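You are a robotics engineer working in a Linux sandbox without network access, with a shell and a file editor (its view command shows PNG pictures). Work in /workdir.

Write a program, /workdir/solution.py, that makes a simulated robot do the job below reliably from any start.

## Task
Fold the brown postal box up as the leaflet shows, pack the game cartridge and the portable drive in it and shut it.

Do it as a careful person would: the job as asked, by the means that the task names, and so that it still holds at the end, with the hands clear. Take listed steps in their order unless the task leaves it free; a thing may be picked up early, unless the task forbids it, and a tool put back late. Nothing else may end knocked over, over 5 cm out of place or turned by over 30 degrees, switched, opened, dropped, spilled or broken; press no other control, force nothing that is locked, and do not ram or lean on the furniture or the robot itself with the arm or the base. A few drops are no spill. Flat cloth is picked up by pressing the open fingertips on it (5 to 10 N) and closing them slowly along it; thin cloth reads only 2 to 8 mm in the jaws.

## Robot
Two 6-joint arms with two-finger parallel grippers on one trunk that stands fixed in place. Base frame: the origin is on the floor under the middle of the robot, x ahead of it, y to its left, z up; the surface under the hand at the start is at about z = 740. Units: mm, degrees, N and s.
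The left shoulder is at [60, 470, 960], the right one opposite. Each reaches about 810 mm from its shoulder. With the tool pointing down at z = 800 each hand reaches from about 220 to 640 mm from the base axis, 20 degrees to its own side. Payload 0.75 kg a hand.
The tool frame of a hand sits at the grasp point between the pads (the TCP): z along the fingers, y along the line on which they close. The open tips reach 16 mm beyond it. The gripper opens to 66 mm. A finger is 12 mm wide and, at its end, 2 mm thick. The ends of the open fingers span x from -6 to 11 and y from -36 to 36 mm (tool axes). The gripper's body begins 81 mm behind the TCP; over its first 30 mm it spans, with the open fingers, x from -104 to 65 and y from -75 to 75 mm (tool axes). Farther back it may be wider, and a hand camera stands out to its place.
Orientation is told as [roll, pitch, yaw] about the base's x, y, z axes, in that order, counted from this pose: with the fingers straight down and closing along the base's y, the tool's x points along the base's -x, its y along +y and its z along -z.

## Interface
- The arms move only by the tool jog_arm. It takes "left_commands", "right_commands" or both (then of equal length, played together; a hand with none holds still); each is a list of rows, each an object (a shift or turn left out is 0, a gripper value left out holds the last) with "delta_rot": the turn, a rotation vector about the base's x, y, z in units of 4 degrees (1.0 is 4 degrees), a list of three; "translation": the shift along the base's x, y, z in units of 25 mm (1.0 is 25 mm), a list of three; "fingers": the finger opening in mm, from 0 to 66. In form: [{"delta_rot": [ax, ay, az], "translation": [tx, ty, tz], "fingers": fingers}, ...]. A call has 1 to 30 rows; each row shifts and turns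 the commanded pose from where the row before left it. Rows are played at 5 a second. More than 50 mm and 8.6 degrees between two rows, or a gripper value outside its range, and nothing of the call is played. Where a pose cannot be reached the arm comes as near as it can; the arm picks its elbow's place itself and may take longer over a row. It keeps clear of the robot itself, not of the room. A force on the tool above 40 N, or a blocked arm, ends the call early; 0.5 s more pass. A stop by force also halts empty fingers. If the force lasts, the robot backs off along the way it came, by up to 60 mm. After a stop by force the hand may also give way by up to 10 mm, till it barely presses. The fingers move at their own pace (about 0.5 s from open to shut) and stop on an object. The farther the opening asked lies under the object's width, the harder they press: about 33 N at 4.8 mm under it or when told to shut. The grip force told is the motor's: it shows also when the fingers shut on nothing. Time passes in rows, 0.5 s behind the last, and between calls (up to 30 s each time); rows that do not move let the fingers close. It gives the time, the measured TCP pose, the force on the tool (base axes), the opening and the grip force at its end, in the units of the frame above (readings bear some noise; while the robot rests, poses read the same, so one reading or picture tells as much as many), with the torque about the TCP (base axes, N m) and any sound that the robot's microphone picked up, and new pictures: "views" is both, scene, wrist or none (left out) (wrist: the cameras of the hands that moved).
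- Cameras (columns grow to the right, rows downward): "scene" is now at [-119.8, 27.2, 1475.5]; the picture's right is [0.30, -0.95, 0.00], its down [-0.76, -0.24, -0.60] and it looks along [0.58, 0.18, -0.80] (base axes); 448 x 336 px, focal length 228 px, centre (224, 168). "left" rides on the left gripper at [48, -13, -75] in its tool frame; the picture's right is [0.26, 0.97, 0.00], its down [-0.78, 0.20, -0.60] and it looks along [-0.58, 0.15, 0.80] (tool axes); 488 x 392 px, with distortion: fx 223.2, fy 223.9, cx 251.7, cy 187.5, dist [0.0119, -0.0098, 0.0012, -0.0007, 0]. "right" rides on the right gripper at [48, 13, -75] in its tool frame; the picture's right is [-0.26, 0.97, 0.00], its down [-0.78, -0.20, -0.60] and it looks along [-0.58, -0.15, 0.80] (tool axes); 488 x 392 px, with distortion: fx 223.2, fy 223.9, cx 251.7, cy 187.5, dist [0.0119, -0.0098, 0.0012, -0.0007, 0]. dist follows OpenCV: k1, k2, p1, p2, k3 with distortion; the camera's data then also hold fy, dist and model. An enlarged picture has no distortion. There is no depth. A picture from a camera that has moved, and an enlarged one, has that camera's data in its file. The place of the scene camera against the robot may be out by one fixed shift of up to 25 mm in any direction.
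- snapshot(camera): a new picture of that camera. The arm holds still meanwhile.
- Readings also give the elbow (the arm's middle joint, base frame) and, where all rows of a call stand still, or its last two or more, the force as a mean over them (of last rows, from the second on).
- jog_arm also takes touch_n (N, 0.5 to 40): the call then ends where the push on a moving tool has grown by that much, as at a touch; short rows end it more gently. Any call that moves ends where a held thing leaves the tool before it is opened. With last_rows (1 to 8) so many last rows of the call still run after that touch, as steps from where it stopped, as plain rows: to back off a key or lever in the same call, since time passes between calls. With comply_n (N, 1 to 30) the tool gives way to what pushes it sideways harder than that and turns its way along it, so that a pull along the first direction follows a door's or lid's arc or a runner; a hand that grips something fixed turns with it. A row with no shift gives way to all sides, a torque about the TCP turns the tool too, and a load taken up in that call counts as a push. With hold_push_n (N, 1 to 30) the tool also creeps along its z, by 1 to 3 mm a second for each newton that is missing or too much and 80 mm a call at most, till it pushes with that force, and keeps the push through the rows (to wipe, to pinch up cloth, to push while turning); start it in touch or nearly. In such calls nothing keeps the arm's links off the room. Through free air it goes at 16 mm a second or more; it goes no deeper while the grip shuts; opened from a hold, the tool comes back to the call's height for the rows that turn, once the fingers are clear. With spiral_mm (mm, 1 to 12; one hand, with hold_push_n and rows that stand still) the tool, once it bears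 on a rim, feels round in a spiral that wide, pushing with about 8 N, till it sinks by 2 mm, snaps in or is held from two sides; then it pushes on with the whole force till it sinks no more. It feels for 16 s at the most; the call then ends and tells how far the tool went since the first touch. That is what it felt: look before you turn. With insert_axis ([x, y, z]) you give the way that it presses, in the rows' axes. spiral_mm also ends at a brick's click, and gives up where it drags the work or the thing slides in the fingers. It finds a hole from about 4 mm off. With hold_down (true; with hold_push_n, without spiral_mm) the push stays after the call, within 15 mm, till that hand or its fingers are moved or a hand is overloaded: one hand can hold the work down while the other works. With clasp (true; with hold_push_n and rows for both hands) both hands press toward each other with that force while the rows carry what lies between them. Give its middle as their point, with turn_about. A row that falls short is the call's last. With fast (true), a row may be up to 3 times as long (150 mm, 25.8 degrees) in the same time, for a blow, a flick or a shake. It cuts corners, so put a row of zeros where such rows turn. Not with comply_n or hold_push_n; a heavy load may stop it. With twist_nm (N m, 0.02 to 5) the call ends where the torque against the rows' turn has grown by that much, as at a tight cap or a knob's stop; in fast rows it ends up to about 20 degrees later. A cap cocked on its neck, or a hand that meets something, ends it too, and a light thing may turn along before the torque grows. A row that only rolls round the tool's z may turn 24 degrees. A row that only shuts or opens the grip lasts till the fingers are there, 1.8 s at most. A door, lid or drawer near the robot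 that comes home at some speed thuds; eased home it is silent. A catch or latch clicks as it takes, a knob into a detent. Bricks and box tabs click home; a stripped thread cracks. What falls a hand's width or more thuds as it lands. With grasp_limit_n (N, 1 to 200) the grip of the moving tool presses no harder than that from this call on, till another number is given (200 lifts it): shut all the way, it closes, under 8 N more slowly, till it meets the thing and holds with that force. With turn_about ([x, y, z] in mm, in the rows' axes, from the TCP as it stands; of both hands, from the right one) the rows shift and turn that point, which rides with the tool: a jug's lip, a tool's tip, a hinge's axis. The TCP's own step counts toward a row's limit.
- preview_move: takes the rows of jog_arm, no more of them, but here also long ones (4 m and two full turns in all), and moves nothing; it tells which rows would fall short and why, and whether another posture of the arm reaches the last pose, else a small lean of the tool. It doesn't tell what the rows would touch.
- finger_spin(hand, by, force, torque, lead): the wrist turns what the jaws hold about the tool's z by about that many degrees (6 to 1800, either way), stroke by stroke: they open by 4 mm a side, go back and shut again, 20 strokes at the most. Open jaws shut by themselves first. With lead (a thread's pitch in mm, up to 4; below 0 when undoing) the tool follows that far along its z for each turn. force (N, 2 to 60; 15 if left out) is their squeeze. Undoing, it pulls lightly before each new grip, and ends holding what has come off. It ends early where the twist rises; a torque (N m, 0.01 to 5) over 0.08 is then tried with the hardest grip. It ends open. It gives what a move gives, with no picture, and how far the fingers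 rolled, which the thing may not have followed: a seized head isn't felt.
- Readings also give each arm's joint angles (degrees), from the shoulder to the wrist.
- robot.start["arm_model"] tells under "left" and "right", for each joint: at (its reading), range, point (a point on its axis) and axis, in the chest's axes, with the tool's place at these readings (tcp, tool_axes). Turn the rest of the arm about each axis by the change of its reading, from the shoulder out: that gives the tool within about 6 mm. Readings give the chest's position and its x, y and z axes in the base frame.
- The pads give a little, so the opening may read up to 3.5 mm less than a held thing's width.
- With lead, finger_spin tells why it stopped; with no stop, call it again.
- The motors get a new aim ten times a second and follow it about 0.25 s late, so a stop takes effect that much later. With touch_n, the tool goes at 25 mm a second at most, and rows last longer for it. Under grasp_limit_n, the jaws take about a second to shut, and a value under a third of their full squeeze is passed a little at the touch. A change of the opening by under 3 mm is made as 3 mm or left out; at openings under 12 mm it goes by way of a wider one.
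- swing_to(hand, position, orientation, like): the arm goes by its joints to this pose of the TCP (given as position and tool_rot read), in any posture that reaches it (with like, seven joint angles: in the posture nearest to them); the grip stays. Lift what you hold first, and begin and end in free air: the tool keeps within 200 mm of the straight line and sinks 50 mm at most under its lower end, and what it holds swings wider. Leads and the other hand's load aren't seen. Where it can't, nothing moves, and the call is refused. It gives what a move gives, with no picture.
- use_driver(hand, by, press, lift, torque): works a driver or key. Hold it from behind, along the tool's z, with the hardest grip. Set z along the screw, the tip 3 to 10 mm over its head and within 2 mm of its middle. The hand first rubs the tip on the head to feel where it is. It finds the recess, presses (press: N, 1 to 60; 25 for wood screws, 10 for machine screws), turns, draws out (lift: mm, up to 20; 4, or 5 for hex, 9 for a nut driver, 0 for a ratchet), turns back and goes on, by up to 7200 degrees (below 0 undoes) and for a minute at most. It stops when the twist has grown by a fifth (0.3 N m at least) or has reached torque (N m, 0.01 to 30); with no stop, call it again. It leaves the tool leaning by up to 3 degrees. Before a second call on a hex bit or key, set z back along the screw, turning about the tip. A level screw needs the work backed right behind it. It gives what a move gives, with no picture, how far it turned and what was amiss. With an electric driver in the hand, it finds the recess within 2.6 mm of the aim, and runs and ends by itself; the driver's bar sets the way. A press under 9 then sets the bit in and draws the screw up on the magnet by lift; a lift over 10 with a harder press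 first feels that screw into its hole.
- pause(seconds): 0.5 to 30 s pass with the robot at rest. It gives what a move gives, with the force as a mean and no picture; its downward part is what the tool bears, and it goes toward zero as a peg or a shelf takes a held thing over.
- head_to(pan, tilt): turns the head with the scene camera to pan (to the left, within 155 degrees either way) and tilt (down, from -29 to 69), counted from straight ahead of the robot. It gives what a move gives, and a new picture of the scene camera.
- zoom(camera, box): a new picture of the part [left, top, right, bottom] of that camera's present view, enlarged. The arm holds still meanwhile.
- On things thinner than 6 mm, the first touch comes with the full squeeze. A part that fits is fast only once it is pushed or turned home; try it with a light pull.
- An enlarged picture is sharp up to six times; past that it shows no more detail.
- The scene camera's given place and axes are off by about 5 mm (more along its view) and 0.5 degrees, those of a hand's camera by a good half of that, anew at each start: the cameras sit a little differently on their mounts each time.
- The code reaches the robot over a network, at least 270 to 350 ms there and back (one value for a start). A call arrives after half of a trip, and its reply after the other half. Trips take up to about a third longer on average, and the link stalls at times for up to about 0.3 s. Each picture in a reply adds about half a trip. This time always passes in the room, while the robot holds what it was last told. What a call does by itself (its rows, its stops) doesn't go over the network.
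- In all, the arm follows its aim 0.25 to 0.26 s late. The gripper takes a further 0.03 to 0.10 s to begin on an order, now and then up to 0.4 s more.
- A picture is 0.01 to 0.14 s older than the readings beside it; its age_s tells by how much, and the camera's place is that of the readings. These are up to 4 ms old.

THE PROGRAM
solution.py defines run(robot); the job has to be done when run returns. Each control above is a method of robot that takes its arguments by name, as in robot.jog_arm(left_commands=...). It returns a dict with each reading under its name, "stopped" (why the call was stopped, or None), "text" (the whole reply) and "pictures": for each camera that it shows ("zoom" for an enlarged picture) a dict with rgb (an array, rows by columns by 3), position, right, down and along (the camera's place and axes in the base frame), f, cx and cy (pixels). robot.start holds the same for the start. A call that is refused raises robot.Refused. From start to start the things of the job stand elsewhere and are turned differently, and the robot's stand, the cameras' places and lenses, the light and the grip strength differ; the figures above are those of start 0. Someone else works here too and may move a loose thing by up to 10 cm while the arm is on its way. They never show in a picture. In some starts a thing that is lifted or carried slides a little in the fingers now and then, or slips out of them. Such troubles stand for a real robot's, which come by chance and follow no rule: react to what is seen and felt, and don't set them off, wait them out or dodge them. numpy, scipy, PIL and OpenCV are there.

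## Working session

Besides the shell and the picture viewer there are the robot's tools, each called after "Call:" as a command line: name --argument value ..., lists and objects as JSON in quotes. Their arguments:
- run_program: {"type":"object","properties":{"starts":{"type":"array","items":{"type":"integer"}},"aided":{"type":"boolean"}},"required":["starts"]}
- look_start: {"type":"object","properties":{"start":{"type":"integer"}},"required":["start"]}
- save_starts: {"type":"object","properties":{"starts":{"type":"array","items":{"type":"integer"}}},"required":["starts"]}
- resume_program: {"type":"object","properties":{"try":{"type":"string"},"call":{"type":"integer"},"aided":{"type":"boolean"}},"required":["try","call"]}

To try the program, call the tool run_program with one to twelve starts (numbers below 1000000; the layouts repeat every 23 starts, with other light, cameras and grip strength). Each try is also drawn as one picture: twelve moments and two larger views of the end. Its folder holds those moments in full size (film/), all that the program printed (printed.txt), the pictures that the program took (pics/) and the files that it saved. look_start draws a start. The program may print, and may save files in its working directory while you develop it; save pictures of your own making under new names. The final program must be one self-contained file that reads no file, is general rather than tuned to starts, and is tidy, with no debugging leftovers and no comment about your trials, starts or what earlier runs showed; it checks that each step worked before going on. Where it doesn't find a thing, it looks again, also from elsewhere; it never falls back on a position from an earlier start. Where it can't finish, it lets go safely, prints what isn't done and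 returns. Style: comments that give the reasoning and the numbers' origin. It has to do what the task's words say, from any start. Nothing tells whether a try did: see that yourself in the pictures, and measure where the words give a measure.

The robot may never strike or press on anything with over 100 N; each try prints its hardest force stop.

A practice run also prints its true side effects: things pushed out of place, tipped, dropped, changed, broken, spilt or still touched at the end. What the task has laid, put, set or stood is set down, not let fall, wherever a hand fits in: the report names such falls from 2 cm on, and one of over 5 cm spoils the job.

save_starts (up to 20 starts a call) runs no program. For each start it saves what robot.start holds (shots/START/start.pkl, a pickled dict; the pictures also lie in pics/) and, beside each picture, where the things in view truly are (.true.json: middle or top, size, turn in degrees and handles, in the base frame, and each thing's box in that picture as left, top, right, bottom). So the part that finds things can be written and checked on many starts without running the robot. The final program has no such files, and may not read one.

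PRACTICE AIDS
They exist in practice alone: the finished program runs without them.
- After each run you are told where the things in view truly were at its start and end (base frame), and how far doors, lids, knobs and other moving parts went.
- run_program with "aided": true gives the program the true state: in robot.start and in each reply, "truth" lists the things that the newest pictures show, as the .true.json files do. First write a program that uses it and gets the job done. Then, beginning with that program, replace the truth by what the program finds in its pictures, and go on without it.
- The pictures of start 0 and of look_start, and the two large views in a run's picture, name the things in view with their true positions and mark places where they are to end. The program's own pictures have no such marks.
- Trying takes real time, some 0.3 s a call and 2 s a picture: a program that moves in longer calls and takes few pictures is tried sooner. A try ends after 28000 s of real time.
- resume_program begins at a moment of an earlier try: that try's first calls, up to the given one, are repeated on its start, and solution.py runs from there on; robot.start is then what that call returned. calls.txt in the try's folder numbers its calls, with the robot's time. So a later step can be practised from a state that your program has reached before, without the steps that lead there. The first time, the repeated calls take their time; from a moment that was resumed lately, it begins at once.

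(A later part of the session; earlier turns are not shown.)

Call:
run_program --starts '[0,1,2,3,5,6,9,14,17,18,21,22]' --aided true

```text
start 0: the program ran to its end; ended at 1093 s after 514 calls; force stops 1, the hardest at 40 N; side effects: none; picture: runs/080_start0/film.png
truly, at the start (base frame, mm): brown postal box middle [408.0, 292.0, 741.0], turned -29.0 degrees; game cartridge middle [351.0, 13.0, 748.0], turned 175.0 degrees; brown postal box inside top [409.0, 293.0, 743.0], turned -29.0 degrees; portable drive middle [458.0, 53.0, 748.0], turned 136.0 degrees; new stick module middle [439.0, -820.0, 775.0], turned -89.0 degrees; gamepad faceplate middle [445.0, -840.0, 776.0], turned -90.0 degrees; brown postal box back wall middle [451.0, 369.0, 741.0], turned to -0.0 degrees (shut 90.0, open 0.0); brown postal box left side middle [311.0, 345.0, 741.0], turned to -0.0 degrees (shut 90.0, open 0.0); modular gamepad shell middle [428.0, -840.0, 761.0], turned -90.0 degrees; brown postal box left back ear middle [353.0, 422.0, 741.0], turned to 0.0 degrees (shut 90.0, open 0.0); right stick module middle [439.0, -860.0, 775.0], turned -91.0 degrees; brown postal box front wall middle [366.0, 214.0, 741.0], turned to -0.0 degrees (shut 90.0, open 0.0); brown postal box lid middle [490.0, 442.0, 741.0], turned to -0.0 degrees (shut 90.0, open 0.0); brown postal box right side middle [505.0, 239.0, 741.0], turned to -0.0 degrees (shut 90.0, open 0.0); brown postal box right back ear middle [547.0, 316.0, 741.0], turned to 0.0 degrees (shut 90.0, open 0.0); brown postal box left lid wing middle [404.0, 492.0, 741.0], turned to 0.0 degrees (shut 90.0, open 0.0)
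truly, at the end (base frame, mm): brown postal box middle [419.0, 220.0, 741.0], turned -4.0 degrees; game cartridge middle [387.0, 230.0, 751.0], turned -94.0 degrees; brown postal box inside top [419.0, 222.0, 743.0], turned -4.0 degrees; portable drive middle [452.0, 223.0, 751.0], turned -93.0 degrees; network lead middle [312.0, -263.0, 743.0]; network plug middle [434.0, -291.0, 746.0], turned -90.0 degrees; network plug middle [434.0, -235.0, 746.0], turned -90.0 degrees; brown postal box left back ear middle [363.0, 285.0, 766.0], turned to 89.4 degrees (shut 90.0, open 0.0); brown postal box back wall middle [423.0, 285.0, 766.0], turned to 87.5 degrees (shut 90.0, open 0.0); video plug middle [430.0, -158.0, 745.0], turned -90.0 degrees; video lead middle [310.0, -130.0, 743.0]; brown postal box right back ear middle [483.0, 276.0, 766.0], turned to 89.4 degrees (shut 90.0, open 0.0); brown postal box lid middle [419.0, 227.0, 788.0], turned to 93.9 degrees (shut 90.0, open 0.0); video plug middle [430.0, -102.0, 745.0], turned -90.0 degrees; brown postal box left lid wing middle [338.0, 230.0, 770.0], turned to 92.6 degrees (shut 90.0, open 0.0); brown postal box left side middle [332.0, 226.0, 766.0], turned to 89.6 degrees (shut 90.0, open 0.0)
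truly, parts that move: brown postal box back wall turns from 90 (shut) to 0 (open) degrees: -0 at the start, -0.7 to 90.5 on the way, 87.5 at the end; brown postal box left side turns from 90 (shut) to 0 (open) degrees: -0 at the start, -0 to 147.9 on the way, 89.6 at the end; brown postal box left back ear turns from 90 (shut) to 0 (open) degrees: 0 at the start, -32.8 to 156.6 on the way, 89.4 at the end; brown postal box front wall turns from 90 (shut) to 0 (open) degrees: -0 at the start, -0 to 90.6 on the way, 89.4 at the end; brown postal box lid turns from 90 (shut) to 0 (open) degrees: -0 at the start, -0.3 to 94 on the way, 93.9 at the end; brown postal box right side turns from 90 (shut) to 0 (open) degrees: -0 at the start, -0 to 147 on the way, 89.5 at the end; brown postal box right back ear turns from 90 (shut) to 0 (open) degrees: 0 at the start, -28.8 to 157.5 on the way, 89.4 at the end; brown postal box left lid wing turns from 90 (shut) to 0 (open) degrees: 0 at the start, 0 to 157.2 on the way, 92.6 at the end
Done: find the box
Could not fold the side: stopped in row 10 (left hand): the force on the tool passed its limit at 40 N (the readings are from after the stop); th
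Done: fold up the sides
Done: turn in the ears
Done: raise the front wall
Done: roll it over and lock its tabs
Done: fold the wings and the flap
Done: raise the back wall
Done: pack the cartridge and the drive
Done: shut the lid

start 1: the program ran to its end; ended at 1045 s after 463 calls; force stops 0; side effects: none; picture: runs/080_start1/film.png
truly, at the start (base frame, mm): brown postal box middle [311.0, 251.0, 741.0], turned -19.0 degrees; game cartridge middle [539.0, 64.0, 748.0], turned 69.0 degrees; brown postal box inside top [312.0, 252.0, 743.0], turned -19.0 degrees; portable drive middle [443.0, 56.0, 748.0], turned -99.0 degrees; video lead middle [310.0, -130.0, 743.0]; video plug middle [430.0, -102.0, 745.0], turned -90.0 degrees; video plug middle [430.0, -158.0, 745.0], turned -90.0 degrees; brown postal box right front ear middle [387.0, 130.0, 741.0], turned to -0.0 degrees (shut 90.0, open 0.0); brown postal box inner wall middle [265.0, 116.0, 741.0], turned to 0.0 degrees (shut 90.0, open 0.0); brown postal box back wall middle [340.0, 334.0, 741.0], turned to -0.0 degrees (shut 90.0, open 0.0); brown postal box wall top middle [274.0, 141.0, 741.0], turned to -0.0 degrees (shut 90.0, open 0.0); brown postal box left back ear middle [235.0, 369.0, 741.0], turned to 0.0 degrees (shut 90.0, open 0.0); network plug middle [434.0, -235.0, 746.0], turned -90.0 degrees; brown postal box lid middle [367.0, 413.0, 741.0], turned to -0.0 degrees (shut 90.0, open 0.0); brown postal box left side middle [207.0, 287.0, 741.0], turned to -0.0 degrees (shut 90.0, open 0.0); brown postal box left lid wing middle [274.0, 448.0, 741.0], turned to 0.0 degrees (shut 90.0, open 0.0)
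truly, at the end (base frame, mm): brown postal box middle [427.0, 248.0, 741.0], turned -3.0 degrees; game cartridge middle [459.0, 248.0, 751.0], turned -93.0 degrees; brown postal box inside top [428.0, 249.0, 743.0], turned -3.0 degrees; portable drive middle [395.0, 250.0, 751.0], turned 87.0 degrees; brown postal box lid flap middle [430.0, 303.0, 904.0], turned to 50.9 degrees (shut 90.0, open 0.0); brown postal box lid middle [432.0, 331.0, 837.0], turned to 50.2 degrees (shut 90.0, open 0.0); brown postal box left lid wing middle [350.0, 317.0, 836.0], turned to 92.9 degrees (shut 90.0, open 0.0); brown postal box right lid wing middle [512.0, 309.0, 836.0], turned to 93.3 degrees (shut 90.0, open 0.0); network lead middle [312.0, -263.0, 743.0]; network plug middle [434.0, -291.0, 746.0], turned -90.0 degrees; network plug middle [434.0, -235.0, 746.0], turned -90.0 degrees; brown postal box left back ear middle [371.0, 312.0, 766.0], turned to 89.4 degrees (shut 90.0, open 0.0); brown postal box back wall middle [432.0, 327.0, 760.0], turned to 50.6 degrees (shut 90.0, open 0.0); video plug middle [430.0, -158.0, 745.0], turned -90.0 degrees; brown postal box right back ear middle [490.0, 305.0, 766.0], turned to 89.9 degrees (shut 90.0, open 0.0); video lead middle [310.0, -130.0, 743.0]
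truly, parts that move: brown postal box right front ear turns from 90 (shut) to 0 (open) degrees: -0 at the start, -30.4 to 154.5 on the way, 89.6 at the end; brown postal box inner wall turns from 90 (shut) to 0 (open) degrees: 0 at the start, 0 to 108.1 on the way, 90.9 at the end; brown postal box back wall turns from 90 (shut) to 0 (open) degrees: -0 at the start, -0.8 to 90.5 on the way, 50.6 at the end; brown postal box wall top turns from 90 (shut) to 0 (open) degrees: -0 at the start, -0 to 98.5 on the way, 88.2 at the end; brown postal box left back ear turns from 90 (shut) to 0 (open) degrees: 0 at the start, -30.9 to 159.4 on the way, 89.4 at the end; brown postal box lid turns from 90 (shut) to 0 (open) degrees: -0 at the start, -0.2 to 85.3 on the way, 50.2 at the end; brown postal box left side turns from 90 (shut) to 0 (open) degrees: -0 at the start, -0 to 147.5 on the way, 89.5 at the end; brown postal box left lid wing turns from 90 (shut) to 0 (open) degrees: 0 at the start, 0 to 156.4 on the way, 92.9 at the end
Done: find the box
Done: fold up the sides
Done: turn in the ears
Done: raise the front wall
Done: roll it over and lock its tabs
Done: fold the wings and the flap
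Done: raise the back wall
Done: pack the cartridge and the drive
Stopped: could not shut the lid. Not done: shut the lid

start 2: the program ran to its end; ended at 282 s after 115 calls; force stops 0; side effects: parcel is still touched; picture: runs/080_start2/film.png
truly, at the start (base frame, mm): brown postal box middle [459.0, 327.0, 741.0], turned 29.0 degrees; game cartridge middle [341.0, 6.0, 748.0], turned -138.0 degrees; brown postal box inside top [458.0, 328.0, 743.0], turned 29.0 degrees; portable drive middle [514.0, 60.0, 748.0], turned -163.0 degrees; video plug middle [430.0, -102.0, 745.0], turned -90.0 degrees; video lead middle [310.0, -130.0, 743.0]; brown postal box back wall middle [416.0, 404.0, 741.0], turned to -0.0 degrees (shut 90.0, open 0.0); video plug middle [430.0, -158.0, 745.0], turned -90.0 degrees; brown postal box lid middle [376.0, 476.0, 741.0], turned to -0.0 degrees (shut 90.0, open 0.0); brown postal box right back ear middle [513.0, 457.0, 741.0], turned to 0.0 degrees (shut 90.0, open 0.0); brown postal box left back ear middle [320.0, 350.0, 741.0], turned to 0.0 degrees (shut 90.0, open 0.0); brown postal box right lid wing middle [461.0, 527.0, 741.0], turned to 0.0 degrees (shut 90.0, open 0.0); brown postal box left lid wing middle [287.0, 430.0, 741.0], turned to 0.0 degrees (shut 90.0, open 0.0); brown postal box right side middle [556.0, 381.0, 741.0], turned to -0.0 degrees (shut 90.0, open 0.0); brown postal box left side middle [362.0, 273.0, 741.0], turned to -0.0 degrees (shut 90.0, open 0.0); brown postal box left front ear middle [406.0, 194.0, 741.0], turned to -0.0 degrees (shut 90.0, open 0.0)
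truly, at the end (base frame, mm): brown postal box middle [383.0, 523.0, 1099.0], turned -86.0 degrees; game cartridge middle [341.0, 6.0, 748.0], turned -138.0 degrees; brown postal box inside top [384.0, 521.0, 1100.0], turned -86.0 degrees; portable drive middle [514.0, 60.0, 748.0], turned -163.0 degrees; brown postal box right side middle [385.0, 464.0, 1031.0], turned to 90.0 degrees (shut 90.0, open 0.0); brown postal box right back ear middle [469.0, 459.0, 1022.0], turned to -29.9 degrees (shut 90.0, open 0.0); brown postal box right front ear middle [299.0, 457.0, 1016.0], turned to -29.9 degrees (shut 90.0, open 0.0); brown postal box back wall middle [471.0, 523.0, 1102.0], turned to -0.5 degrees (shut 90.0, open 0.0); brown postal box front wall middle [294.0, 522.0, 1097.0], turned to 0.0 degrees (shut 90.0, open 0.0); brown postal box wall top middle [267.0, 522.0, 1096.0], turned to -0.0 degrees (shut 90.0, open 0.0); brown postal box left side middle [380.0, 538.0, 1188.0], turned to 89.5 degrees (shut 90.0, open 0.0); brown postal box inner wall middle [240.0, 522.0, 1095.0], turned to -0.0 degrees (shut 90.0, open 0.0); brown postal box right lid wing middle [559.0, 482.0, 1014.0], turned to 0.1 degrees (shut 90.0, open 0.0); brown postal box left front ear middle [294.0, 544.0, 1199.0], turned to -31.5 degrees (shut 90.0, open 0.0); brown postal box lid middle [554.0, 524.0, 1104.0], turned to -0.1 degrees (shut 90.0, open 0.0); brown postal box left lid wing middle [554.0, 567.0, 1194.0], turned to 0.0 degrees (shut 90.0, open 0.0)
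truly, parts that move: brown postal box back wall turns from 90 (shut) to 0 (open) degrees: -0 at the start, -0.5 to 0.2 on the way, -0.5 at the end; brown postal box lid turns from 90 (shut) to 0 (open) degrees: -0 at the start, -0.1 to -0 on the way, -0.1 at the end; brown postal box right back ear turns from 90 (shut) to 0 (open) degrees: 0 at the start, -58.2 to 0.1 on the way, -29.9 at the end; brown postal box left back ear turns from 90 (shut) to 0 (open) degrees: 0 at the start, -60.7 to 0.1 on the way, -31.6 at the end; brown postal box right lid wing turns from 90 (shut) to 0 (open) degrees: 0 at the start, 0 to 0.1 on the way, 0.1 at the end; brown postal box left lid wing turns from 90 (shut) to 0 (open) degrees: 0 at the start, 0 to 0 on the way, 0 at the end; brown postal box right side turns from 90 (shut) to 0 (open) degrees: -0 at the start, -0 to 154.5 on the way, 90 at the end; brown postal box left side turns from 90 (shut) to 0 (open) degrees: -0 at the start, -0 to 155.3 on the way, 89.5 at the end
Done: find the box
Stopped: the box is not as expected. Not done: fold up the sides; turn in the ears; raise the front wall; roll it over and lock its tabs; fold the wings and the flap; raise the back wall; pack the cartridge and the drive; shut the lid

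start 3: the program ran to its end; ended at 996 s after 445 calls; force stops 0; side effects: none; picture: runs/080_start3/film.png
truly, at the start (base frame, mm): brown postal box middle [317.0, 311.0, 741.0], turned -112.0 degrees; game cartridge middle [259.0, 74.0, 748.0], turned 177.0 degrees; brown postal box inside top [318.0, 311.0, 743.0], turned -112.0 degrees; portable drive middle [527.0, 50.0, 748.0], turned -81.0 degrees; brown postal box left side middle [359.0, 414.0, 741.0], turned to 0.0 degrees (shut 90.0, open 0.0); brown postal box left front ear middle [275.0, 448.0, 741.0], turned to -0.0 degrees (shut 90.0, open 0.0); brown postal box left back ear middle [440.0, 381.0, 741.0], turned to 0.0 degrees (shut 90.0, open 0.0); left lock ring middle [439.0, -820.0, 774.0], turned -90.0 degrees; brown postal box front wall middle [235.0, 345.0, 741.0], turned to -0.0 degrees (shut 90.0, open 0.0); new stick module middle [440.0, -820.0, 775.0], turned -89.0 degrees; brown postal box back wall middle [399.0, 278.0, 741.0], turned to -0.0 degrees (shut 90.0, open 0.0); network plug middle [435.0, -291.0, 746.0], turned -90.0 degrees; gamepad faceplate middle [445.0, -840.0, 776.0], turned -90.0 degrees; modular gamepad shell middle [429.0, -840.0, 761.0], turned -90.0 degrees; brown postal box left lid wing middle [516.0, 338.0, 741.0], turned to 0.0 degrees (shut 90.0, open 0.0); right lock ring middle [439.0, -860.0, 774.0], turned -90.0 degrees
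truly, at the end (base frame, mm): brown postal box middle [414.0, 256.0, 741.0], turned -5.0 degrees; game cartridge middle [382.0, 257.0, 751.0], turned 84.0 degrees; brown postal box inside top [414.0, 258.0, 743.0], turned -5.0 degrees; portable drive middle [447.0, 252.0, 751.0], turned 85.0 degrees; brown postal box lid flap middle [418.0, 307.0, 907.0], turned to 30.4 degrees (shut 90.0, open 0.0); brown postal box lid middle [421.0, 335.0, 836.0], turned to 52.7 degrees (shut 90.0, open 0.0); brown postal box left lid wing middle [339.0, 325.0, 835.0], turned to 92.0 degrees (shut 90.0, open 0.0); brown postal box right lid wing middle [501.0, 309.0, 835.0], turned to 89.1 degrees (shut 90.0, open 0.0); network lead middle [312.0, -263.0, 743.0]; network plug middle [435.0, -291.0, 746.0], turned -90.0 degrees; network plug middle [435.0, -235.0, 746.0], turned -90.0 degrees; brown postal box left back ear middle [360.0, 323.0, 766.0], turned to 88.6 degrees (shut 90.0, open 0.0); brown postal box back wall middle [421.0, 335.0, 760.0], turned to 51.8 degrees (shut 90.0, open 0.0); brown postal box right back ear middle [479.0, 311.0, 766.0], turned to 89.4 degrees (shut 90.0, open 0.0); video plug middle [431.0, -158.0, 745.0], turned -90.0 degrees; brown postal box left side middle [327.0, 265.0, 766.0], turned to 89.8 degrees (shut 90.0, open 0.0)
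truly, parts that move: brown postal box left side turns from 90 (shut) to 0 (open) degrees: 0 at the start, 0 to 153.1 on the way, 89.8 at the end; brown postal box left front ear turns from 90 (shut) to 0 (open) degrees: -0 at the start, -52.3 to 150.1 on the way, 89.6 at the end; brown postal box left back ear turns from 90 (shut) to 0 (open) degrees: 0 at the start, -52.3 to 158.5 on the way, 88.6 at the end; brown postal box front wall turns from 90 (shut) to 0 (open) degrees: -0 at the start, -0 to 91 on the way, 89.4 at the end; brown postal box back wall turns from 90 (shut) to 0 (open) degrees: -0 at the start, -0.7 to 90.5 on the way, 51.8 at the end; brown postal box left lid wing turns from 90 (shut) to 0 (open) degrees: 0 at the start, 0 to 155.4 on the way, 92 at the end; brown postal box right side turns from 90 (shut) to 0 (open) degrees: 0 at the start, 0 to 147 on the way, 89.9 at the end; brown postal box lid turns from 90 (shut) to 0 (open) degrees: -0 at the start, -0.1 to 87.9 on the way, 52.7 at the end
Done: find the box
Done: fold up the sides
Done: turn in the ears
Done: raise the front wall
Done: roll it over and lock its tabs
Done: fold the wings and the flap
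Done: raise the back wall
Done: pack the cartridge and the drive
Stopped: could not shut the lid. Not done: shut the lid

start 5: the program ran to its end; ended at 1057 s after 479 calls; force stops 0; side effects: none; picture: runs/080_start5/film.png
truly, at the start (base frame, mm): brown postal box middle [363.0, 370.0, 741.0], turned -36.0 degrees; game cartridge middle [419.0, -35.0, 748.0], turned 15.0 degrees; brown postal box inside top [364.0, 371.0, 743.0], turned -36.0 degrees; portable drive middle [436.0, 91.0, 748.0], turned 24.0 degrees; video plug middle [430.0, -102.0, 745.0], turned -90.0 degrees; video lead middle [310.0, -130.0, 743.0]; brown postal box back wall middle [414.0, 442.0, 741.0], turned to -0.0 degrees (shut 90.0, open 0.0); brown postal box left back ear middle [324.0, 506.0, 741.0], turned to 0.0 degrees (shut 90.0, open 0.0); brown postal box left side middle [273.0, 435.0, 741.0], turned to -0.0 degrees (shut 90.0, open 0.0); video plug middle [430.0, -158.0, 745.0], turned -90.0 degrees; brown postal box lid middle [463.0, 509.0, 741.0], turned to -0.0 degrees (shut 90.0, open 0.0); brown postal box left lid wing middle [383.0, 570.0, 741.0], turned to 0.0 degrees (shut 90.0, open 0.0); brown postal box front wall middle [311.0, 298.0, 741.0], turned to -0.0 degrees (shut 90.0, open 0.0); brown postal box right back ear middle [504.0, 377.0, 741.0], turned to 0.0 degrees (shut 90.0, open 0.0); brown postal box left front ear middle [221.0, 361.0, 741.0], turned to -0.0 degrees (shut 90.0, open 0.0); brown postal box right side middle [453.0, 306.0, 741.0], turned to -0.0 degrees (shut 90.0, open 0.0)
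truly, at the end (base frame, mm): brown postal box middle [431.0, 257.0, 741.0], turned -6.0 degrees; game cartridge middle [488.0, 248.0, 751.0], turned 84.0 degrees; brown postal box inside top [431.0, 259.0, 743.0], turned -6.0 degrees; portable drive middle [427.0, 250.0, 751.0], turned 84.0 degrees; brown postal box lid flap middle [442.0, 371.0, 900.0], turned to 57.5 degrees (shut 90.0, open 0.0); brown postal box left lid wing middle [359.0, 363.0, 836.0], turned to 89.9 degrees (shut 90.0, open 0.0); brown postal box lid middle [442.0, 372.0, 829.0], turned to 39.2 degrees (shut 90.0, open 0.0); brown postal box right lid wing middle [523.0, 347.0, 836.0], turned to 87.5 degrees (shut 90.0, open 0.0); network lead middle [312.0, -263.0, 743.0]; network plug middle [434.0, -291.0, 746.0], turned -90.0 degrees; network plug middle [434.0, -235.0, 746.0], turned -90.0 degrees; brown postal box left back ear middle [378.0, 324.0, 765.0], turned to 90.5 degrees (shut 90.0, open 0.0); brown postal box back wall middle [439.0, 340.0, 756.0], turned to 38.2 degrees (shut 90.0, open 0.0); video plug middle [430.0, -158.0, 745.0], turned -90.0 degrees; brown postal box right back ear middle [496.0, 312.0, 766.0], turned to 88.7 degrees (shut 90.0, open 0.0); video lead middle [310.0, -130.0, 743.0]
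truly, parts that move: brown postal box back wall turns from 90 (shut) to 0 (open) degrees: -0 at the start, -0.7 to 90.6 on the way, 38.2 at the end; brown postal box left back ear turns from 90 (shut) to 0 (open) degrees: 0 at the start, -44.1 to 158 on the way, 90.5 at the end; brown postal box left side turns from 90 (shut) to 0 (open) degrees: -0 at the start, -0 to 152.2 on the way, 90.2 at the end; brown postal box lid turns from 90 (shut) to 0 (open) degrees: -0 at the start, -0.1 to 80.4 on the way, 39.2 at the end; brown postal box left lid wing turns from 90 (shut) to 0 (open) degrees: 0 at the start, 0 to 151.6 on the way, 89.9 at the end; brown postal box front wall turns from 90 (shut) to 0 (open) degrees: -0 at the start, -0 to 90.6 on the way, 89.4 at the end; brown postal box right back ear turns from 90 (shut) to 0 (open) degrees: 0 at the start, -28.8 to 159.8 on the way, 88.7 at the end; brown postal box left front ear turns from 90 (shut) to 0 (open) degrees: -0 at the start, -43.7 to 148.8 on the way, 89.6 at the end
Done: find the box
Done: fold up the sides
Done: turn in the ears
Done: raise the front wall
Done: roll it over and lock its tabs
Done: fold the wings and the flap
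Done: raise the back wall
Could not pack the game cartridge: the game cartridge is not in the fingers
Done: pack the cartridge and the drive
Done: shut the lid

start 6: the program ran to its end; ended at 1107 s after 500 calls; force stops 0; side effects: none; picture: runs/080_start6/film.png
truly, at the start (base frame, mm): brown postal box middle [483.0, 377.0, 741.0], turned -54.0 degrees; game cartridge middle [324.0, -25.0, 748.0], turned 44.0 degrees; brown postal box inside top [485.0, 378.0, 743.0], turned -54.0 degrees; portable drive middle [462.0, 58.0, 748.0], turned -158.0 degrees; left lock ring middle [439.0, -820.0, 774.0], turned -90.0 degrees; new stick module middle [439.0, -820.0, 775.0], turned -89.0 degrees; gamepad faceplate middle [445.0, -840.0, 776.0], turned -90.0 degrees; modular gamepad shell middle [428.0, -840.0, 761.0], turned -90.0 degrees; network plug middle [434.0, -291.0, 746.0], turned -90.0 degrees; brown postal box left front ear middle [346.0, 414.0, 741.0], turned to -0.0 degrees (shut 90.0, open 0.0); right lock ring middle [439.0, -860.0, 774.0], turned -90.0 degrees; brown postal box left side middle [419.0, 466.0, 741.0], turned to -0.0 degrees (shut 90.0, open 0.0); right stick module middle [439.0, -860.0, 775.0], turned -91.0 degrees; brown postal box front wall middle [412.0, 325.0, 741.0], turned to -0.0 degrees (shut 90.0, open 0.0); brown postal box left back ear middle [490.0, 518.0, 741.0], turned to 0.0 degrees (shut 90.0, open 0.0); brown postal box wall top middle [389.0, 309.0, 741.0], turned to -0.0 degrees (shut 90.0, open 0.0)
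truly, at the end (base frame, mm): brown postal box middle [405.0, 229.0, 741.0], turned -6.0 degrees; game cartridge middle [371.0, 238.0, 751.0], turned -96.0 degrees; brown postal box inside top [405.0, 231.0, 743.0], turned -6.0 degrees; portable drive middle [440.0, 228.0, 751.0], turned -95.0 degrees; network lead middle [312.0, -263.0, 743.0]; network plug middle [434.0, -291.0, 746.0], turned -90.0 degrees; network plug middle [434.0, -235.0, 746.0], turned -90.0 degrees; brown postal box left back ear middle [352.0, 296.0, 766.0], turned to 89.4 degrees (shut 90.0, open 0.0); brown postal box back wall middle [412.0, 294.0, 766.0], turned to 87.4 degrees (shut 90.0, open 0.0); video plug middle [430.0, -158.0, 745.0], turned -90.0 degrees; video lead middle [310.0, -130.0, 743.0]; brown postal box lid middle [406.0, 236.0, 788.0], turned to 93.8 degrees (shut 90.0, open 0.0); brown postal box right back ear middle [471.0, 284.0, 766.0], turned to 89.4 degrees (shut 90.0, open 0.0); brown postal box left lid wing middle [325.0, 242.0, 770.0], turned to 92.3 degrees (shut 90.0, open 0.0); video plug middle [430.0, -102.0, 745.0], turned -90.0 degrees; brown postal box left side middle [319.0, 238.0, 766.0], turned to 89.6 degrees (shut 90.0, open 0.0)
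truly, parts that move: brown postal box left front ear turns from 90 (shut) to 0 (open) degrees: -0 at the start, -53.6 to 148.1 on the way, 89.6 at the end; brown postal box left side turns from 90 (shut) to 0 (open) degrees: -0 at the start, -0 to 153.6 on the way, 89.6 at the end; brown postal box front wall turns from 90 (shut) to 0 (open) degrees: -0 at the start, -0 to 90.6 on the way, 89.4 at the end; brown postal box left back ear turns from 90 (shut) to 0 (open) degrees: 0 at the start, -53.6 to 158.8 on the way, 89.4 at the end; brown postal box wall top turns from 90 (shut) to 0 (open) degrees: -0 at the start, -0 to 98.5 on the way, 87.8 at the end; brown postal box inner wall turns from 90 (shut) to 0 (open) degrees: 0 at the start, 0 to 110.5 on the way, 91.4 at the end; brown postal box back wall turns from 90 (shut) to 0 (open) degrees: -0 at the start, -0.7 to 90.5 on the way, 87.4 at the end; brown postal box right side turns from 90 (shut) to 0 (open) degrees: -0 at the start, -0 to 148.9 on the way, 89.4 at the end
Done: find the box
Done: fold up the sides
Done: turn in the ears
Done: raise the front wall
Done: roll it over and lock its tabs
Done: fold the wings and the flap
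Done: raise the back wall
Done: pack the cartridge and the drive
Done: shut the lid

start 9: the program ran to its end; ended at 1092 s after 483 calls; force stops 0; side effects: none; picture: runs/080_start9/film.png
truly, at the start (base frame, mm): brown postal box middle [366.0, 327.0, 741.0], turned -30.0 degrees; game cartridge middle [306.0, 44.0, 748.0], turned -159.0 degrees; brown postal box inside top [367.0, 328.0, 743.0], turned -30.0 degrees; portable drive middle [467.0, 59.0, 748.0], turned -46.0 degrees; brown postal box back wall middle [411.0, 403.0, 741.0], turned to -0.0 degrees (shut 90.0, open 0.0); brown postal box lid middle [453.0, 475.0, 741.0], turned to -0.0 degrees (shut 90.0, open 0.0); brown postal box left back ear middle [315.0, 458.0, 741.0], turned to 0.0 degrees (shut 90.0, open 0.0); brown postal box left lid wing middle [368.0, 527.0, 741.0], turned to 0.0 degrees (shut 90.0, open 0.0); brown postal box left side middle [271.0, 383.0, 741.0], turned to -0.0 degrees (shut 90.0, open 0.0); brown postal box right back ear middle [506.0, 347.0, 741.0], turned to 0.0 degrees (shut 90.0, open 0.0); brown postal box right lid wing middle [540.0, 427.0, 741.0], turned to 0.0 degrees (shut 90.0, open 0.0); brown postal box lid flap middle [492.0, 542.0, 741.0], turned to 0.0 degrees (shut 90.0, open 0.0); brown postal box right side middle [462.0, 271.0, 741.0], turned to -0.0 degrees (shut 90.0, open 0.0); brown postal box front wall middle [322.0, 250.0, 741.0], turned to -0.0 degrees (shut 90.0, open 0.0); brown postal box left front ear middle [226.0, 305.0, 741.0], turned to -0.0 degrees (shut 90.0, open 0.0); brown postal box wall top middle [308.0, 227.0, 741.0], turned to -0.0 degrees (shut 90.0, open 0.0)
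truly, at the end (base frame, mm): brown postal box middle [417.0, 259.0, 741.0], turned -6.0 degrees; game cartridge middle [383.0, 264.0, 751.0], turned 84.0 degrees; brown postal box inside top [417.0, 261.0, 743.0], turned -6.0 degrees; portable drive middle [449.0, 256.0, 751.0], turned 84.0 degrees; brown postal box lid flap middle [422.0, 314.0, 904.0], turned to 49.1 degrees (shut 90.0, open 0.0); brown postal box lid middle [425.0, 342.0, 837.0], turned to 50.3 degrees (shut 90.0, open 0.0); brown postal box left lid wing middle [343.0, 333.0, 836.0], turned to 93.4 degrees (shut 90.0, open 0.0); brown postal box right lid wing middle [505.0, 316.0, 836.0], turned to 91.6 degrees (shut 90.0, open 0.0); network lead middle [312.0, -263.0, 743.0]; network plug middle [434.0, -291.0, 746.0], turned -90.0 degrees; network plug middle [434.0, -235.0, 746.0], turned -90.0 degrees; brown postal box left back ear middle [364.0, 326.0, 765.0], turned to 89.9 degrees (shut 90.0, open 0.0); brown postal box back wall middle [425.0, 338.0, 760.0], turned to 50.6 degrees (shut 90.0, open 0.0); brown postal box right back ear middle [483.0, 314.0, 766.0], turned to 89.0 degrees (shut 90.0, open 0.0); video plug middle [430.0, -158.0, 745.0], turned -90.0 degrees; video lead middle [310.0, -130.0, 743.0]
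truly, parts that move: brown postal box back wall turns from 90 (shut) to 0 (open) degrees: -0 at the start, -1.1 to 90.6 on the way, 50.6 at the end; brown postal box lid turns from 90 (shut) to 0 (open) degrees: -0 at the start, -0.2 to 85.6 on the way, 50.3 at the end; brown postal box left back ear turns from 90 (shut) to 0 (open) degrees: 0 at the start, -58.2 to 159.5 on the way, 89.9 at the end; brown postal box left lid wing turns from 90 (shut) to 0 (open) degrees: 0 at the start, 0 to 157 on the way, 93.4 at the end; brown postal box left side turns from 90 (shut) to 0 (open) degrees: -0 at the start, -1.5 to 154.6 on the way, 89.9 at the end; brown postal box right back ear turns from 90 (shut) to 0 (open) degrees: 0 at the start, -32.7 to 159 on the way, 89 at the end; brown postal box right lid wing turns from 90 (shut) to 0 (open) degrees: 0 at the start, 0 to 154.2 on the way, 91.6 at the end; brown postal box lid flap turns from 90 (shut) to 0 (open) degrees: 0 at the start, -0.1 to 101.9 on the way, 49.1 at the end
Done: find the box
Done: fold up the sides
Done: turn in the ears
Done: raise the front wall
Done: roll it over and lock its tabs
Done: fold the wings and the flap
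Done: raise the back wall
Done: pack the cartridge and the drive
Stopped: could not shut the lid. Not done: shut the lid

start 14: the program ran to its end; ended at 1019 s after 473 calls; force stops 0; side effects: none; picture: runs/080_start14/film.png
truly, at the start (base frame, mm): brown postal box middle [392.0, 243.0, 741.0], turned 12.0 degrees; game cartridge middle [302.0, 2.0, 748.0], turned -68.0 degrees; brown postal box inside top [392.0, 244.0, 743.0], turned 12.0 degrees; portable drive middle [439.0, 8.0, 748.0], turned -21.0 degrees; video plug middle [431.0, -102.0, 745.0], turned -90.0 degrees; video lead middle [310.0, -130.0, 743.0]; video plug middle [431.0, -158.0, 745.0], turned -90.0 degrees; brown postal box inner wall middle [423.0, 103.0, 741.0], turned to 0.0 degrees (shut 90.0, open 0.0); brown postal box left front ear middle [304.0, 131.0, 741.0], turned to -0.0 degrees (shut 90.0, open 0.0); brown postal box wall top middle [417.0, 130.0, 741.0], turned to -0.0 degrees (shut 90.0, open 0.0); brown postal box left back ear middle [266.0, 305.0, 741.0], turned to 0.0 degrees (shut 90.0, open 0.0); brown postal box left lid wing middle [258.0, 391.0, 741.0], turned to 0.0 degrees (shut 90.0, open 0.0); brown postal box front wall middle [411.0, 156.0, 741.0], turned to -0.0 degrees (shut 90.0, open 0.0); brown postal box back wall middle [374.0, 329.0, 741.0], turned to -0.0 degrees (shut 90.0, open 0.0); network plug middle [435.0, -235.0, 746.0], turned -90.0 degrees; brown postal box lid middle [356.0, 410.0, 741.0], turned to -0.0 degrees (shut 90.0, open 0.0)
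truly, at the end (base frame, mm): brown postal box middle [406.0, 227.0, 741.0], turned -5.0 degrees; game cartridge middle [373.0, 231.0, 751.0], turned -95.0 degrees; brown postal box inside top [406.0, 228.0, 743.0], turned -5.0 degrees; portable drive middle [439.0, 226.0, 751.0], turned 86.0 degrees; network lead middle [312.0, -263.0, 743.0]; network plug middle [435.0, -291.0, 746.0], turned -90.0 degrees; network plug middle [435.0, -235.0, 746.0], turned -90.0 degrees; brown postal box left back ear middle [352.0, 292.0, 766.0], turned to 89.4 degrees (shut 90.0, open 0.0); brown postal box back wall middle [412.0, 292.0, 766.0], turned to 87.4 degrees (shut 90.0, open 0.0); video plug middle [431.0, -158.0, 745.0], turned -90.0 degrees; brown postal box lid middle [407.0, 234.0, 789.0], turned to 92.7 degrees (shut 90.0, open 0.0); brown postal box right back ear middle [471.0, 282.0, 766.0], turned to 89.4 degrees (shut 90.0, open 0.0); video lead middle [310.0, -130.0, 743.0]; brown postal box left lid wing middle [326.0, 238.0, 772.0], turned to 92.9 degrees (shut 90.0, open 0.0); brown postal box left side middle [320.0, 234.0, 766.0], turned to 89.8 degrees (shut 90.0, open 0.0); video plug middle [431.0, -102.0, 745.0], turned -90.0 degrees
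truly, parts that move: brown postal box inner wall turns from 90 (shut) to 0 (open) degrees: 0 at the start, 0 to 109.2 on the way, 91.3 at the end; brown postal box left front ear turns from 90 (shut) to 0 (open) degrees: -0 at the start, -66 to 149.4 on the way, 89.6 at the end; brown postal box wall top turns from 90 (shut) to 0 (open) degrees: -0 at the start, -0 to 98.4 on the way, 87.9 at the end; brown postal box left back ear turns from 90 (shut) to 0 (open) degrees: 0 at the start, -66 to 159.1 on the way, 89.4 at the end; brown postal box left lid wing turns from 90 (shut) to 0 (open) degrees: 0 at the start, 0 to 157.1 on the way, 92.9 at the end; brown postal box front wall turns from 90 (shut) to 0 (open) degrees: -0 at the start, -0 to 90.6 on the way, 89.4 at the end; brown postal box back wall turns from 90 (shut) to 0 (open) degrees: -0 at the start, -1.4 to 90.5 on the way, 87.4 at the end; brown postal box lid turns from 90 (shut) to 0 (open) degrees: -0 at the start, -0.9 to 92.7 on the way, 92.7 at the end
Done: find the box
Done: fold up the sides
Could not fold an ear: the fingers closed to 0.0 mm
Done: turn in the ears
Done: raise the front wall
Done: roll it over and lock its tabs
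Done: fold the wings and the flap
Done: raise the back wall
Done: pack the cartridge and the drive
Done: shut the lid

start 17: the program ran to its end; ended at 928 s after 416 calls; force stops 0; side effects: none; picture: runs/080_start17/film.png
truly, at the start (base frame, mm): brown postal box middle [460.0, 299.0, 741.0], turned 63.0 degrees; game cartridge middle [328.0, -26.0, 748.0], turned -15.0 degrees; brown postal box inside top [458.0, 300.0, 743.0], turned 63.0 degrees; portable drive middle [541.0, 34.0, 748.0], turned -21.0 degrees; new stick module middle [439.0, -820.0, 775.0], turned -89.0 degrees; brown postal box back wall middle [381.0, 340.0, 741.0], turned to -0.0 degrees (shut 90.0, open 0.0); brown postal box lid middle [307.0, 378.0, 741.0], turned to -0.0 degrees (shut 90.0, open 0.0); brown postal box right back ear middle [432.0, 438.0, 741.0], turned to 0.0 degrees (shut 90.0, open 0.0); gamepad faceplate middle [445.0, -840.0, 776.0], turned -90.0 degrees; brown postal box right lid wing middle [351.0, 468.0, 741.0], turned to 0.0 degrees (shut 90.0, open 0.0); brown postal box right side middle [510.0, 398.0, 741.0], turned to -0.0 degrees (shut 90.0, open 0.0); modular gamepad shell middle [428.0, -840.0, 761.0], turned -90.0 degrees; brown postal box left back ear middle [331.0, 241.0, 741.0], turned to 0.0 degrees (shut 90.0, open 0.0); right stick module middle [439.0, -860.0, 775.0], turned -91.0 degrees; brown postal box left lid wing middle [259.0, 290.0, 741.0], turned to 0.0 degrees (shut 90.0, open 0.0); brown postal box lid flap middle [238.0, 414.0, 741.0], turned to 0.0 degrees (shut 90.0, open 0.0)
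truly, at the end (base frame, mm): brown postal box middle [419.0, 239.0, 741.0], turned -2.0 degrees; game cartridge middle [387.0, 245.0, 751.0], turned -93.0 degrees; brown postal box inside top [419.0, 240.0, 743.0], turned -2.0 degrees; portable drive middle [454.0, 239.0, 751.0], turned 88.0 degrees; network lead middle [312.0, -263.0, 743.0]; network plug middle [434.0, -291.0, 746.0], turned -90.0 degrees; network plug middle [434.0, -235.0, 746.0], turned -90.0 degrees; brown postal box left back ear middle [362.0, 302.0, 766.0], turned to 89.4 degrees (shut 90.0, open 0.0); brown postal box back wall middle [422.0, 304.0, 766.0], turned to 87.3 degrees (shut 90.0, open 0.0); video plug middle [430.0, -158.0, 745.0], turned -90.0 degrees; brown postal box lid middle [420.0, 246.0, 790.0], turned to 92.3 degrees (shut 90.0, open 0.0); brown postal box right back ear middle [482.0, 297.0, 766.0], turned to 89.4 degrees (shut 90.0, open 0.0); video lead middle [310.0, -130.0, 743.0]; brown postal box left lid wing middle [338.0, 246.0, 772.0], turned to 92.1 degrees (shut 90.0, open 0.0); video plug middle [430.0, -102.0, 745.0], turned -90.0 degrees; brown postal box left side middle [332.0, 242.0, 766.0], turned to 89.3 degrees (shut 90.0, open 0.0)
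truly, parts that move: brown postal box back wall turns from 90 (shut) to 0 (open) degrees: -0 at the start, -0.7 to 90.6 on the way, 87.3 at the end; brown postal box lid turns from 90 (shut) to 0 (open) degrees: -0 at the start, -0.1 to 92.3 on the way, 92.3 at the end; brown postal box right back ear turns from 90 (shut) to 0 (open) degrees: 0 at the start, -21.2 to 160.8 on the way, 89.4 at the end; brown postal box right lid wing turns from 90 (shut) to 0 (open) degrees: 0 at the start, 0 to 155.3 on the way, 92.1 at the end; brown postal box right side turns from 90 (shut) to 0 (open) degrees: -0 at the start, -0 to 143.8 on the way, 89.2 at the end; brown postal box left back ear turns from 90 (shut) to 0 (open) degrees: 0 at the start, -27.9 to 159.8 on the way, 89.4 at the end; brown postal box left lid wing turns from 90 (shut) to 0 (open) degrees: 0 at the start, 0 to 156 on the way, 92.1 at the end; brown postal box lid flap turns from 90 (shut) to 0 (open) degrees: 0 at the start, 0 to 103.2 on the way, 87.2 at the end
Done: find the box
Done: fold up the sides
Done: turn in the ears
Done: raise the front wall
Done: roll it over and lock its tabs
Done: fold the wings and the flap
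Done: raise the back wall
Done: pack the cartridge and the drive
Done: shut the lid

start 18: the program ran to its end; ended at 1086 s after 479 calls; force stops 0; side effects: none; picture: runs/080_start18/film.png
truly, at the start (base frame, mm): brown postal box middle [433.0, 377.0, 741.0], turned -124.0 degrees; game cartridge middle [283.0, 152.0, 748.0], turned 83.0 degrees; brown postal box inside top [434.0, 376.0, 743.0], turned -124.0 degrees; portable drive middle [442.0, -8.0, 748.0], turned -50.0 degrees; brown postal box inner wall middle [315.0, 457.0, 741.0], turned to 0.0 degrees (shut 90.0, open 0.0); brown postal box wall top middle [337.0, 442.0, 741.0], turned to -0.0 degrees (shut 90.0, open 0.0); brown postal box right front ear middle [297.0, 336.0, 741.0], turned to -0.0 degrees (shut 90.0, open 0.0); brown postal box front wall middle [360.0, 426.0, 741.0], turned to -0.0 degrees (shut 90.0, open 0.0); brown postal box right side middle [371.0, 285.0, 741.0], turned to -0.0 degrees (shut 90.0, open 0.0); brown postal box left front ear middle [420.0, 519.0, 741.0], turned to -0.0 degrees (shut 90.0, open 0.0); left lock ring middle [439.0, -820.0, 774.0], turned -90.0 degrees; new stick module middle [440.0, -820.0, 775.0], turned -89.0 degrees; gamepad faceplate middle [445.0, -840.0, 776.0], turned -90.0 degrees; network plug middle [435.0, -291.0, 746.0], turned -90.0 degrees; modular gamepad shell middle [429.0, -840.0, 761.0], turned -90.0 degrees; brown postal box left side middle [495.0, 468.0, 741.0], turned to -0.0 degrees (shut 90.0, open 0.0)
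truly, at the end (base frame, mm): brown postal box middle [416.0, 261.0, 741.0], turned -5.0 degrees; game cartridge middle [382.0, 265.0, 751.0], turned -96.0 degrees; brown postal box inside top [416.0, 263.0, 743.0], turned -5.0 degrees; portable drive middle [448.0, 262.0, 751.0], turned -95.0 degrees; network lead middle [312.0, -263.0, 743.0]; network plug middle [435.0, -291.0, 746.0], turned -90.0 degrees; network plug middle [435.0, -235.0, 746.0], turned -90.0 degrees; brown postal box left back ear middle [362.0, 328.0, 765.0], turned to 89.4 degrees (shut 90.0, open 0.0); brown postal box back wall middle [422.0, 326.0, 766.0], turned to 87.2 degrees (shut 90.0, open 0.0); brown postal box lid middle [416.0, 269.0, 792.0], turned to 90.6 degrees (shut 90.0, open 0.0); video plug middle [431.0, -158.0, 745.0], turned -90.0 degrees; brown postal box right back ear middle [481.0, 317.0, 766.0], turned to 89.5 degrees (shut 90.0, open 0.0); brown postal box left lid wing middle [335.0, 273.0, 774.0], turned to 91.5 degrees (shut 90.0, open 0.0); video lead middle [310.0, -130.0, 743.0]; brown postal box left side middle [329.0, 269.0, 766.0], turned to 90.0 degrees (shut 90.0, open 0.0); video plug middle [431.0, -102.0, 745.0], turned -90.0 degrees
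truly, parts that move: brown postal box inner wall turns from 90 (shut) to 0 (open) degrees: 0 at the start, 0 to 109.4 on the way, 92.1 at the end; brown postal box wall top turns from 90 (shut) to 0 (open) degrees: -0 at the start, -0 to 98.5 on the way, 87 at the end; brown postal box right front ear turns from 90 (shut) to 0 (open) degrees: -0 at the start, -41.6 to 153 on the way, 89.6 at the end; brown postal box front wall turns from 90 (shut) to 0 (open) degrees: -0 at the start, -0 to 90.7 on the way, 89.4 at the end; brown postal box right side turns from 90 (shut) to 0 (open) degrees: -0 at the start, -0 to 150.2 on the way, 89.5 at the end; brown postal box left front ear turns from 90 (shut) to 0 (open) degrees: -0 at the start, -58.8 to 148.9 on the way, 89.6 at the end; brown postal box left side turns from 90 (shut) to 0 (open) degrees: -0 at the start, -0 to 154.7 on the way, 90 at the end; brown postal box back wall turns from 90 (shut) to 0 (open) degrees: -0 at the start, -0.9 to 90.5 on the way, 87.2 at the end
Done: find the box
Done: fold up the sides
Done: turn in the ears
Done: raise the front wall
Done: roll it over and lock its tabs
Done: fold the wings and the flap
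Done: raise the back wall
Done: pack the cartridge and the drive
Done: shut the lid

start 21: the program ran to its end; ended at 913 s after 418 calls; force stops 0; side effects: none; picture: runs/080_start21/film.png
truly, at the start (base frame, mm): brown postal box middle [425.0, 278.0, 741.0], turned -80.0 degrees; game cartridge middle [392.0, 24.0, 748.0], turned 74.0 degrees; brown postal box inside top [427.0, 279.0, 743.0], turned -80.0 degrees; portable drive middle [517.0, 81.0, 748.0], turned 142.0 degrees; new stick module middle [440.0, -820.0, 775.0], turned -89.0 degrees; gamepad faceplate middle [445.0, -840.0, 776.0], turned -90.0 degrees; modular gamepad shell middle [429.0, -840.0, 761.0], turned -90.0 degrees; right stick module middle [439.0, -860.0, 775.0], turned -91.0 degrees; brown postal box left side middle [407.0, 388.0, 741.0], turned to -0.0 degrees (shut 90.0, open 0.0); brown postal box left front ear middle [318.0, 372.0, 741.0], turned to -0.0 degrees (shut 90.0, open 0.0); brown postal box left back ear middle [493.0, 402.0, 741.0], turned to 0.0 degrees (shut 90.0, open 0.0); brown postal box front wall middle [338.0, 264.0, 741.0], turned to -0.0 degrees (shut 90.0, open 0.0); network plug middle [435.0, -291.0, 746.0], turned -90.0 degrees; brown postal box wall top middle [311.0, 259.0, 741.0], turned to -0.0 degrees (shut 90.0, open 0.0); brown postal box inner wall middle [285.0, 255.0, 741.0], turned to 0.0 degrees (shut 90.0, open 0.0); brown postal box back wall middle [512.0, 293.0, 741.0], turned to -0.0 degrees (shut 90.0, open 0.0)
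truly, at the end (base frame, mm): brown postal box middle [402.0, 219.0, 741.0], turned -6.0 degrees; game cartridge middle [370.0, 230.0, 751.0], turned -97.0 degrees; brown postal box inside top [402.0, 221.0, 743.0], turned -6.0 degrees; portable drive middle [436.0, 221.0, 751.0], turned 85.0 degrees; network lead middle [312.0, -263.0, 743.0]; network plug middle [435.0, -291.0, 746.0], turned -90.0 degrees; network plug middle [435.0, -235.0, 746.0], turned -90.0 degrees; video plug middle [431.0, -158.0, 745.0], turned -90.0 degrees; brown postal box left back ear middle [349.0, 286.0, 766.0], turned to 89.4 degrees (shut 90.0, open 0.0); brown postal box back wall middle [408.0, 284.0, 766.0], turned to 87.4 degrees (shut 90.0, open 0.0); video lead middle [310.0, -130.0, 743.0]; brown postal box lid middle [402.0, 226.0, 789.0], turned to 93.3 degrees (shut 90.0, open 0.0); brown postal box right back ear middle [467.0, 274.0, 766.0], turned to 89.4 degrees (shut 90.0, open 0.0); video plug middle [431.0, -102.0, 745.0], turned -90.0 degrees; brown postal box left lid wing middle [321.0, 232.0, 771.0], turned to 91.5 degrees (shut 90.0, open 0.0); brown postal box left side middle [315.0, 228.0, 766.0], turned to 89.5 degrees (shut 90.0, open 0.0)
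truly, parts that move: brown postal box left side turns from 90 (shut) to 0 (open) degrees: -0 at the start, -0 to 144.3 on the way, 89.5 at the end; brown postal box left front ear turns from 90 (shut) to 0 (open) degrees: -0 at the start, -22.7 to 150.8 on the way, 89.6 at the end; brown postal box left back ear turns from 90 (shut) to 0 (open) degrees: 0 at the start, -22.7 to 158.8 on the way, 89.4 at the end; brown postal box front wall turns from 90 (shut) to 0 (open) degrees: -0 at the start, -0 to 93.1 on the way, 89.4 at the end; brown postal box wall top turns from 90 (shut) to 0 (open) degrees: -0 at the start, -0 to 97.1 on the way, 84.7 at the end; brown postal box inner wall turns from 90 (shut) to 0 (open) degrees: 0 at the start, 0 to 109.4 on the way, 94.4 at the end; brown postal box back wall turns from 90 (shut) to 0 (open) degrees: -0 at the start, -0.8 to 90.5 on the way, 87.4 at the end; brown postal box left lid wing turns from 90 (shut) to 0 (open) degrees: 0 at the start, 0 to 155.2 on the way, 91.5 at the end
Done: find the box
Done: fold up the sides
Done: turn in the ears
Done: raise the front wall
Done: roll it over and lock its tabs
Done: fold the wings and the flap
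Done: raise the back wall
Done: pack the cartridge and the drive
Done: shut the lid

start 22: the program ran to its end; ended at 1059 s after 468 calls; force stops 0; side effects: none; picture: runs/080_start22/film.png
truly, at the start (base frame, mm): brown postal box middle [329.0, 251.0, 741.0], turned -56.0 degrees; game cartridge middle [317.0, 19.0, 748.0], turned -128.0 degrees; brown postal box inside top [331.0, 252.0, 743.0], turned -56.0 degrees; portable drive middle [590.0, 85.0, 748.0], turned 107.0 degrees; brown postal box left back ear middle [340.0, 391.0, 741.0], turned to 0.0 degrees (shut 90.0, open 0.0); brown postal box left side middle [267.0, 342.0, 741.0], turned to 0.0 degrees (shut 90.0, open 0.0); brown postal box back wall middle [402.0, 300.0, 741.0], turned to -0.0 degrees (shut 90.0, open 0.0); brown postal box left lid wing middle [418.0, 431.0, 741.0], turned to 0.0 degrees (shut 90.0, open 0.0); brown postal box lid middle [471.0, 347.0, 741.0], turned to -0.0 degrees (shut 90.0, open 0.0); brown postal box front wall middle [256.0, 201.0, 741.0], turned to -0.0 degrees (shut 90.0, open 0.0); brown postal box lid flap middle [536.0, 391.0, 741.0], turned to 0.0 degrees (shut 90.0, open 0.0); brown postal box right back ear middle [464.0, 208.0, 741.0], turned to 0.0 degrees (shut 90.0, open 0.0); new stick module middle [439.0, -820.0, 775.0], turned -89.0 degrees; brown postal box wall top middle [233.0, 186.0, 741.0], turned to -0.0 degrees (shut 90.0, open 0.0); brown postal box right lid wing middle [529.0, 266.0, 741.0], turned to 0.0 degrees (shut 90.0, open 0.0); brown postal box right side middle [391.0, 159.0, 741.0], turned to 0.0 degrees (shut 90.0, open 0.0)
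truly, at the end (base frame, mm): brown postal box middle [390.0, 302.0, 741.0], turned 5.0 degrees; game cartridge middle [358.0, 299.0, 751.0], turned 95.0 degrees; brown postal box inside top [390.0, 304.0, 743.0], turned 5.0 degrees; portable drive middle [423.0, 304.0, 751.0], turned -86.0 degrees; brown postal box lid flap middle [383.0, 389.0, 906.0], turned to 33.1 degrees (shut 90.0, open 0.0); brown postal box lid middle [382.0, 401.0, 831.0], turned to 51.7 degrees (shut 90.0, open 0.0); brown postal box right lid wing middle [465.0, 390.0, 834.0], turned to 90.3 degrees (shut 90.0, open 0.0); brown postal box left lid wing middle [303.0, 377.0, 834.0], turned to 93.5 degrees (shut 90.0, open 0.0); network lead middle [312.0, -263.0, 743.0]; network plug middle [434.0, -291.0, 746.0], turned -90.0 degrees; brown postal box back wall middle [383.0, 384.0, 757.0], turned to 39.6 degrees (shut 90.0, open 0.0); network plug middle [434.0, -235.0, 746.0], turned -90.0 degrees; brown postal box right back ear middle [445.0, 368.0, 766.0], turned to 88.0 degrees (shut 90.0, open 0.0); brown postal box left back ear middle [326.0, 358.0, 766.0], turned to 88.7 degrees (shut 90.0, open 0.0); video plug middle [430.0, -158.0, 745.0], turned -90.0 degrees; video lead middle [310.0, -130.0, 743.0]
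truly, parts that move: brown postal box left back ear turns from 90 (shut) to 0 (open) degrees: 0 at the start, -30.3 to 157.2 on the way, 88.7 at the end; brown postal box left side turns from 90 (shut) to 0 (open) degrees: 0 at the start, 0 to 148.9 on the way, 89.8 at the end; brown postal box back wall turns from 90 (shut) to 0 (open) degrees: -0 at the start, -0.7 to 90.6 on the way, 39.6 at the end; brown postal box left lid wing turns from 90 (shut) to 0 (open) degrees: 0 at the start, 0 to 157.6 on the way, 93.5 at the end; brown postal box lid turns from 90 (shut) to 0 (open) degrees: -0 at the start, -0.2 to 87.9 on the way, 51.7 at the end; brown postal box front wall turns from 90 (shut) to 0 (open) degrees: -0 at the start, -0 to 90.7 on the way, 89.4 at the end; brown postal box lid flap turns from 90 (shut) to 0 (open) degrees: 0 at the start, 0 to 107.3 on the way, 33.1 at the end; brown postal box right back ear turns from 90 (shut) to 0 (open) degrees: 0 at the start, -12.8 to 158.1 on the way, 88 at the end
Done: find the box
Done: fold up the sides
Done: turn in the ears
Done: raise the front wall
Done: roll it over and lock its tabs
Done: fold the wings and the flap
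Done: raise the back wall
Done: pack the cartridge and the drive
Stopped: could not shut the lid. Not done: shut the lid
```

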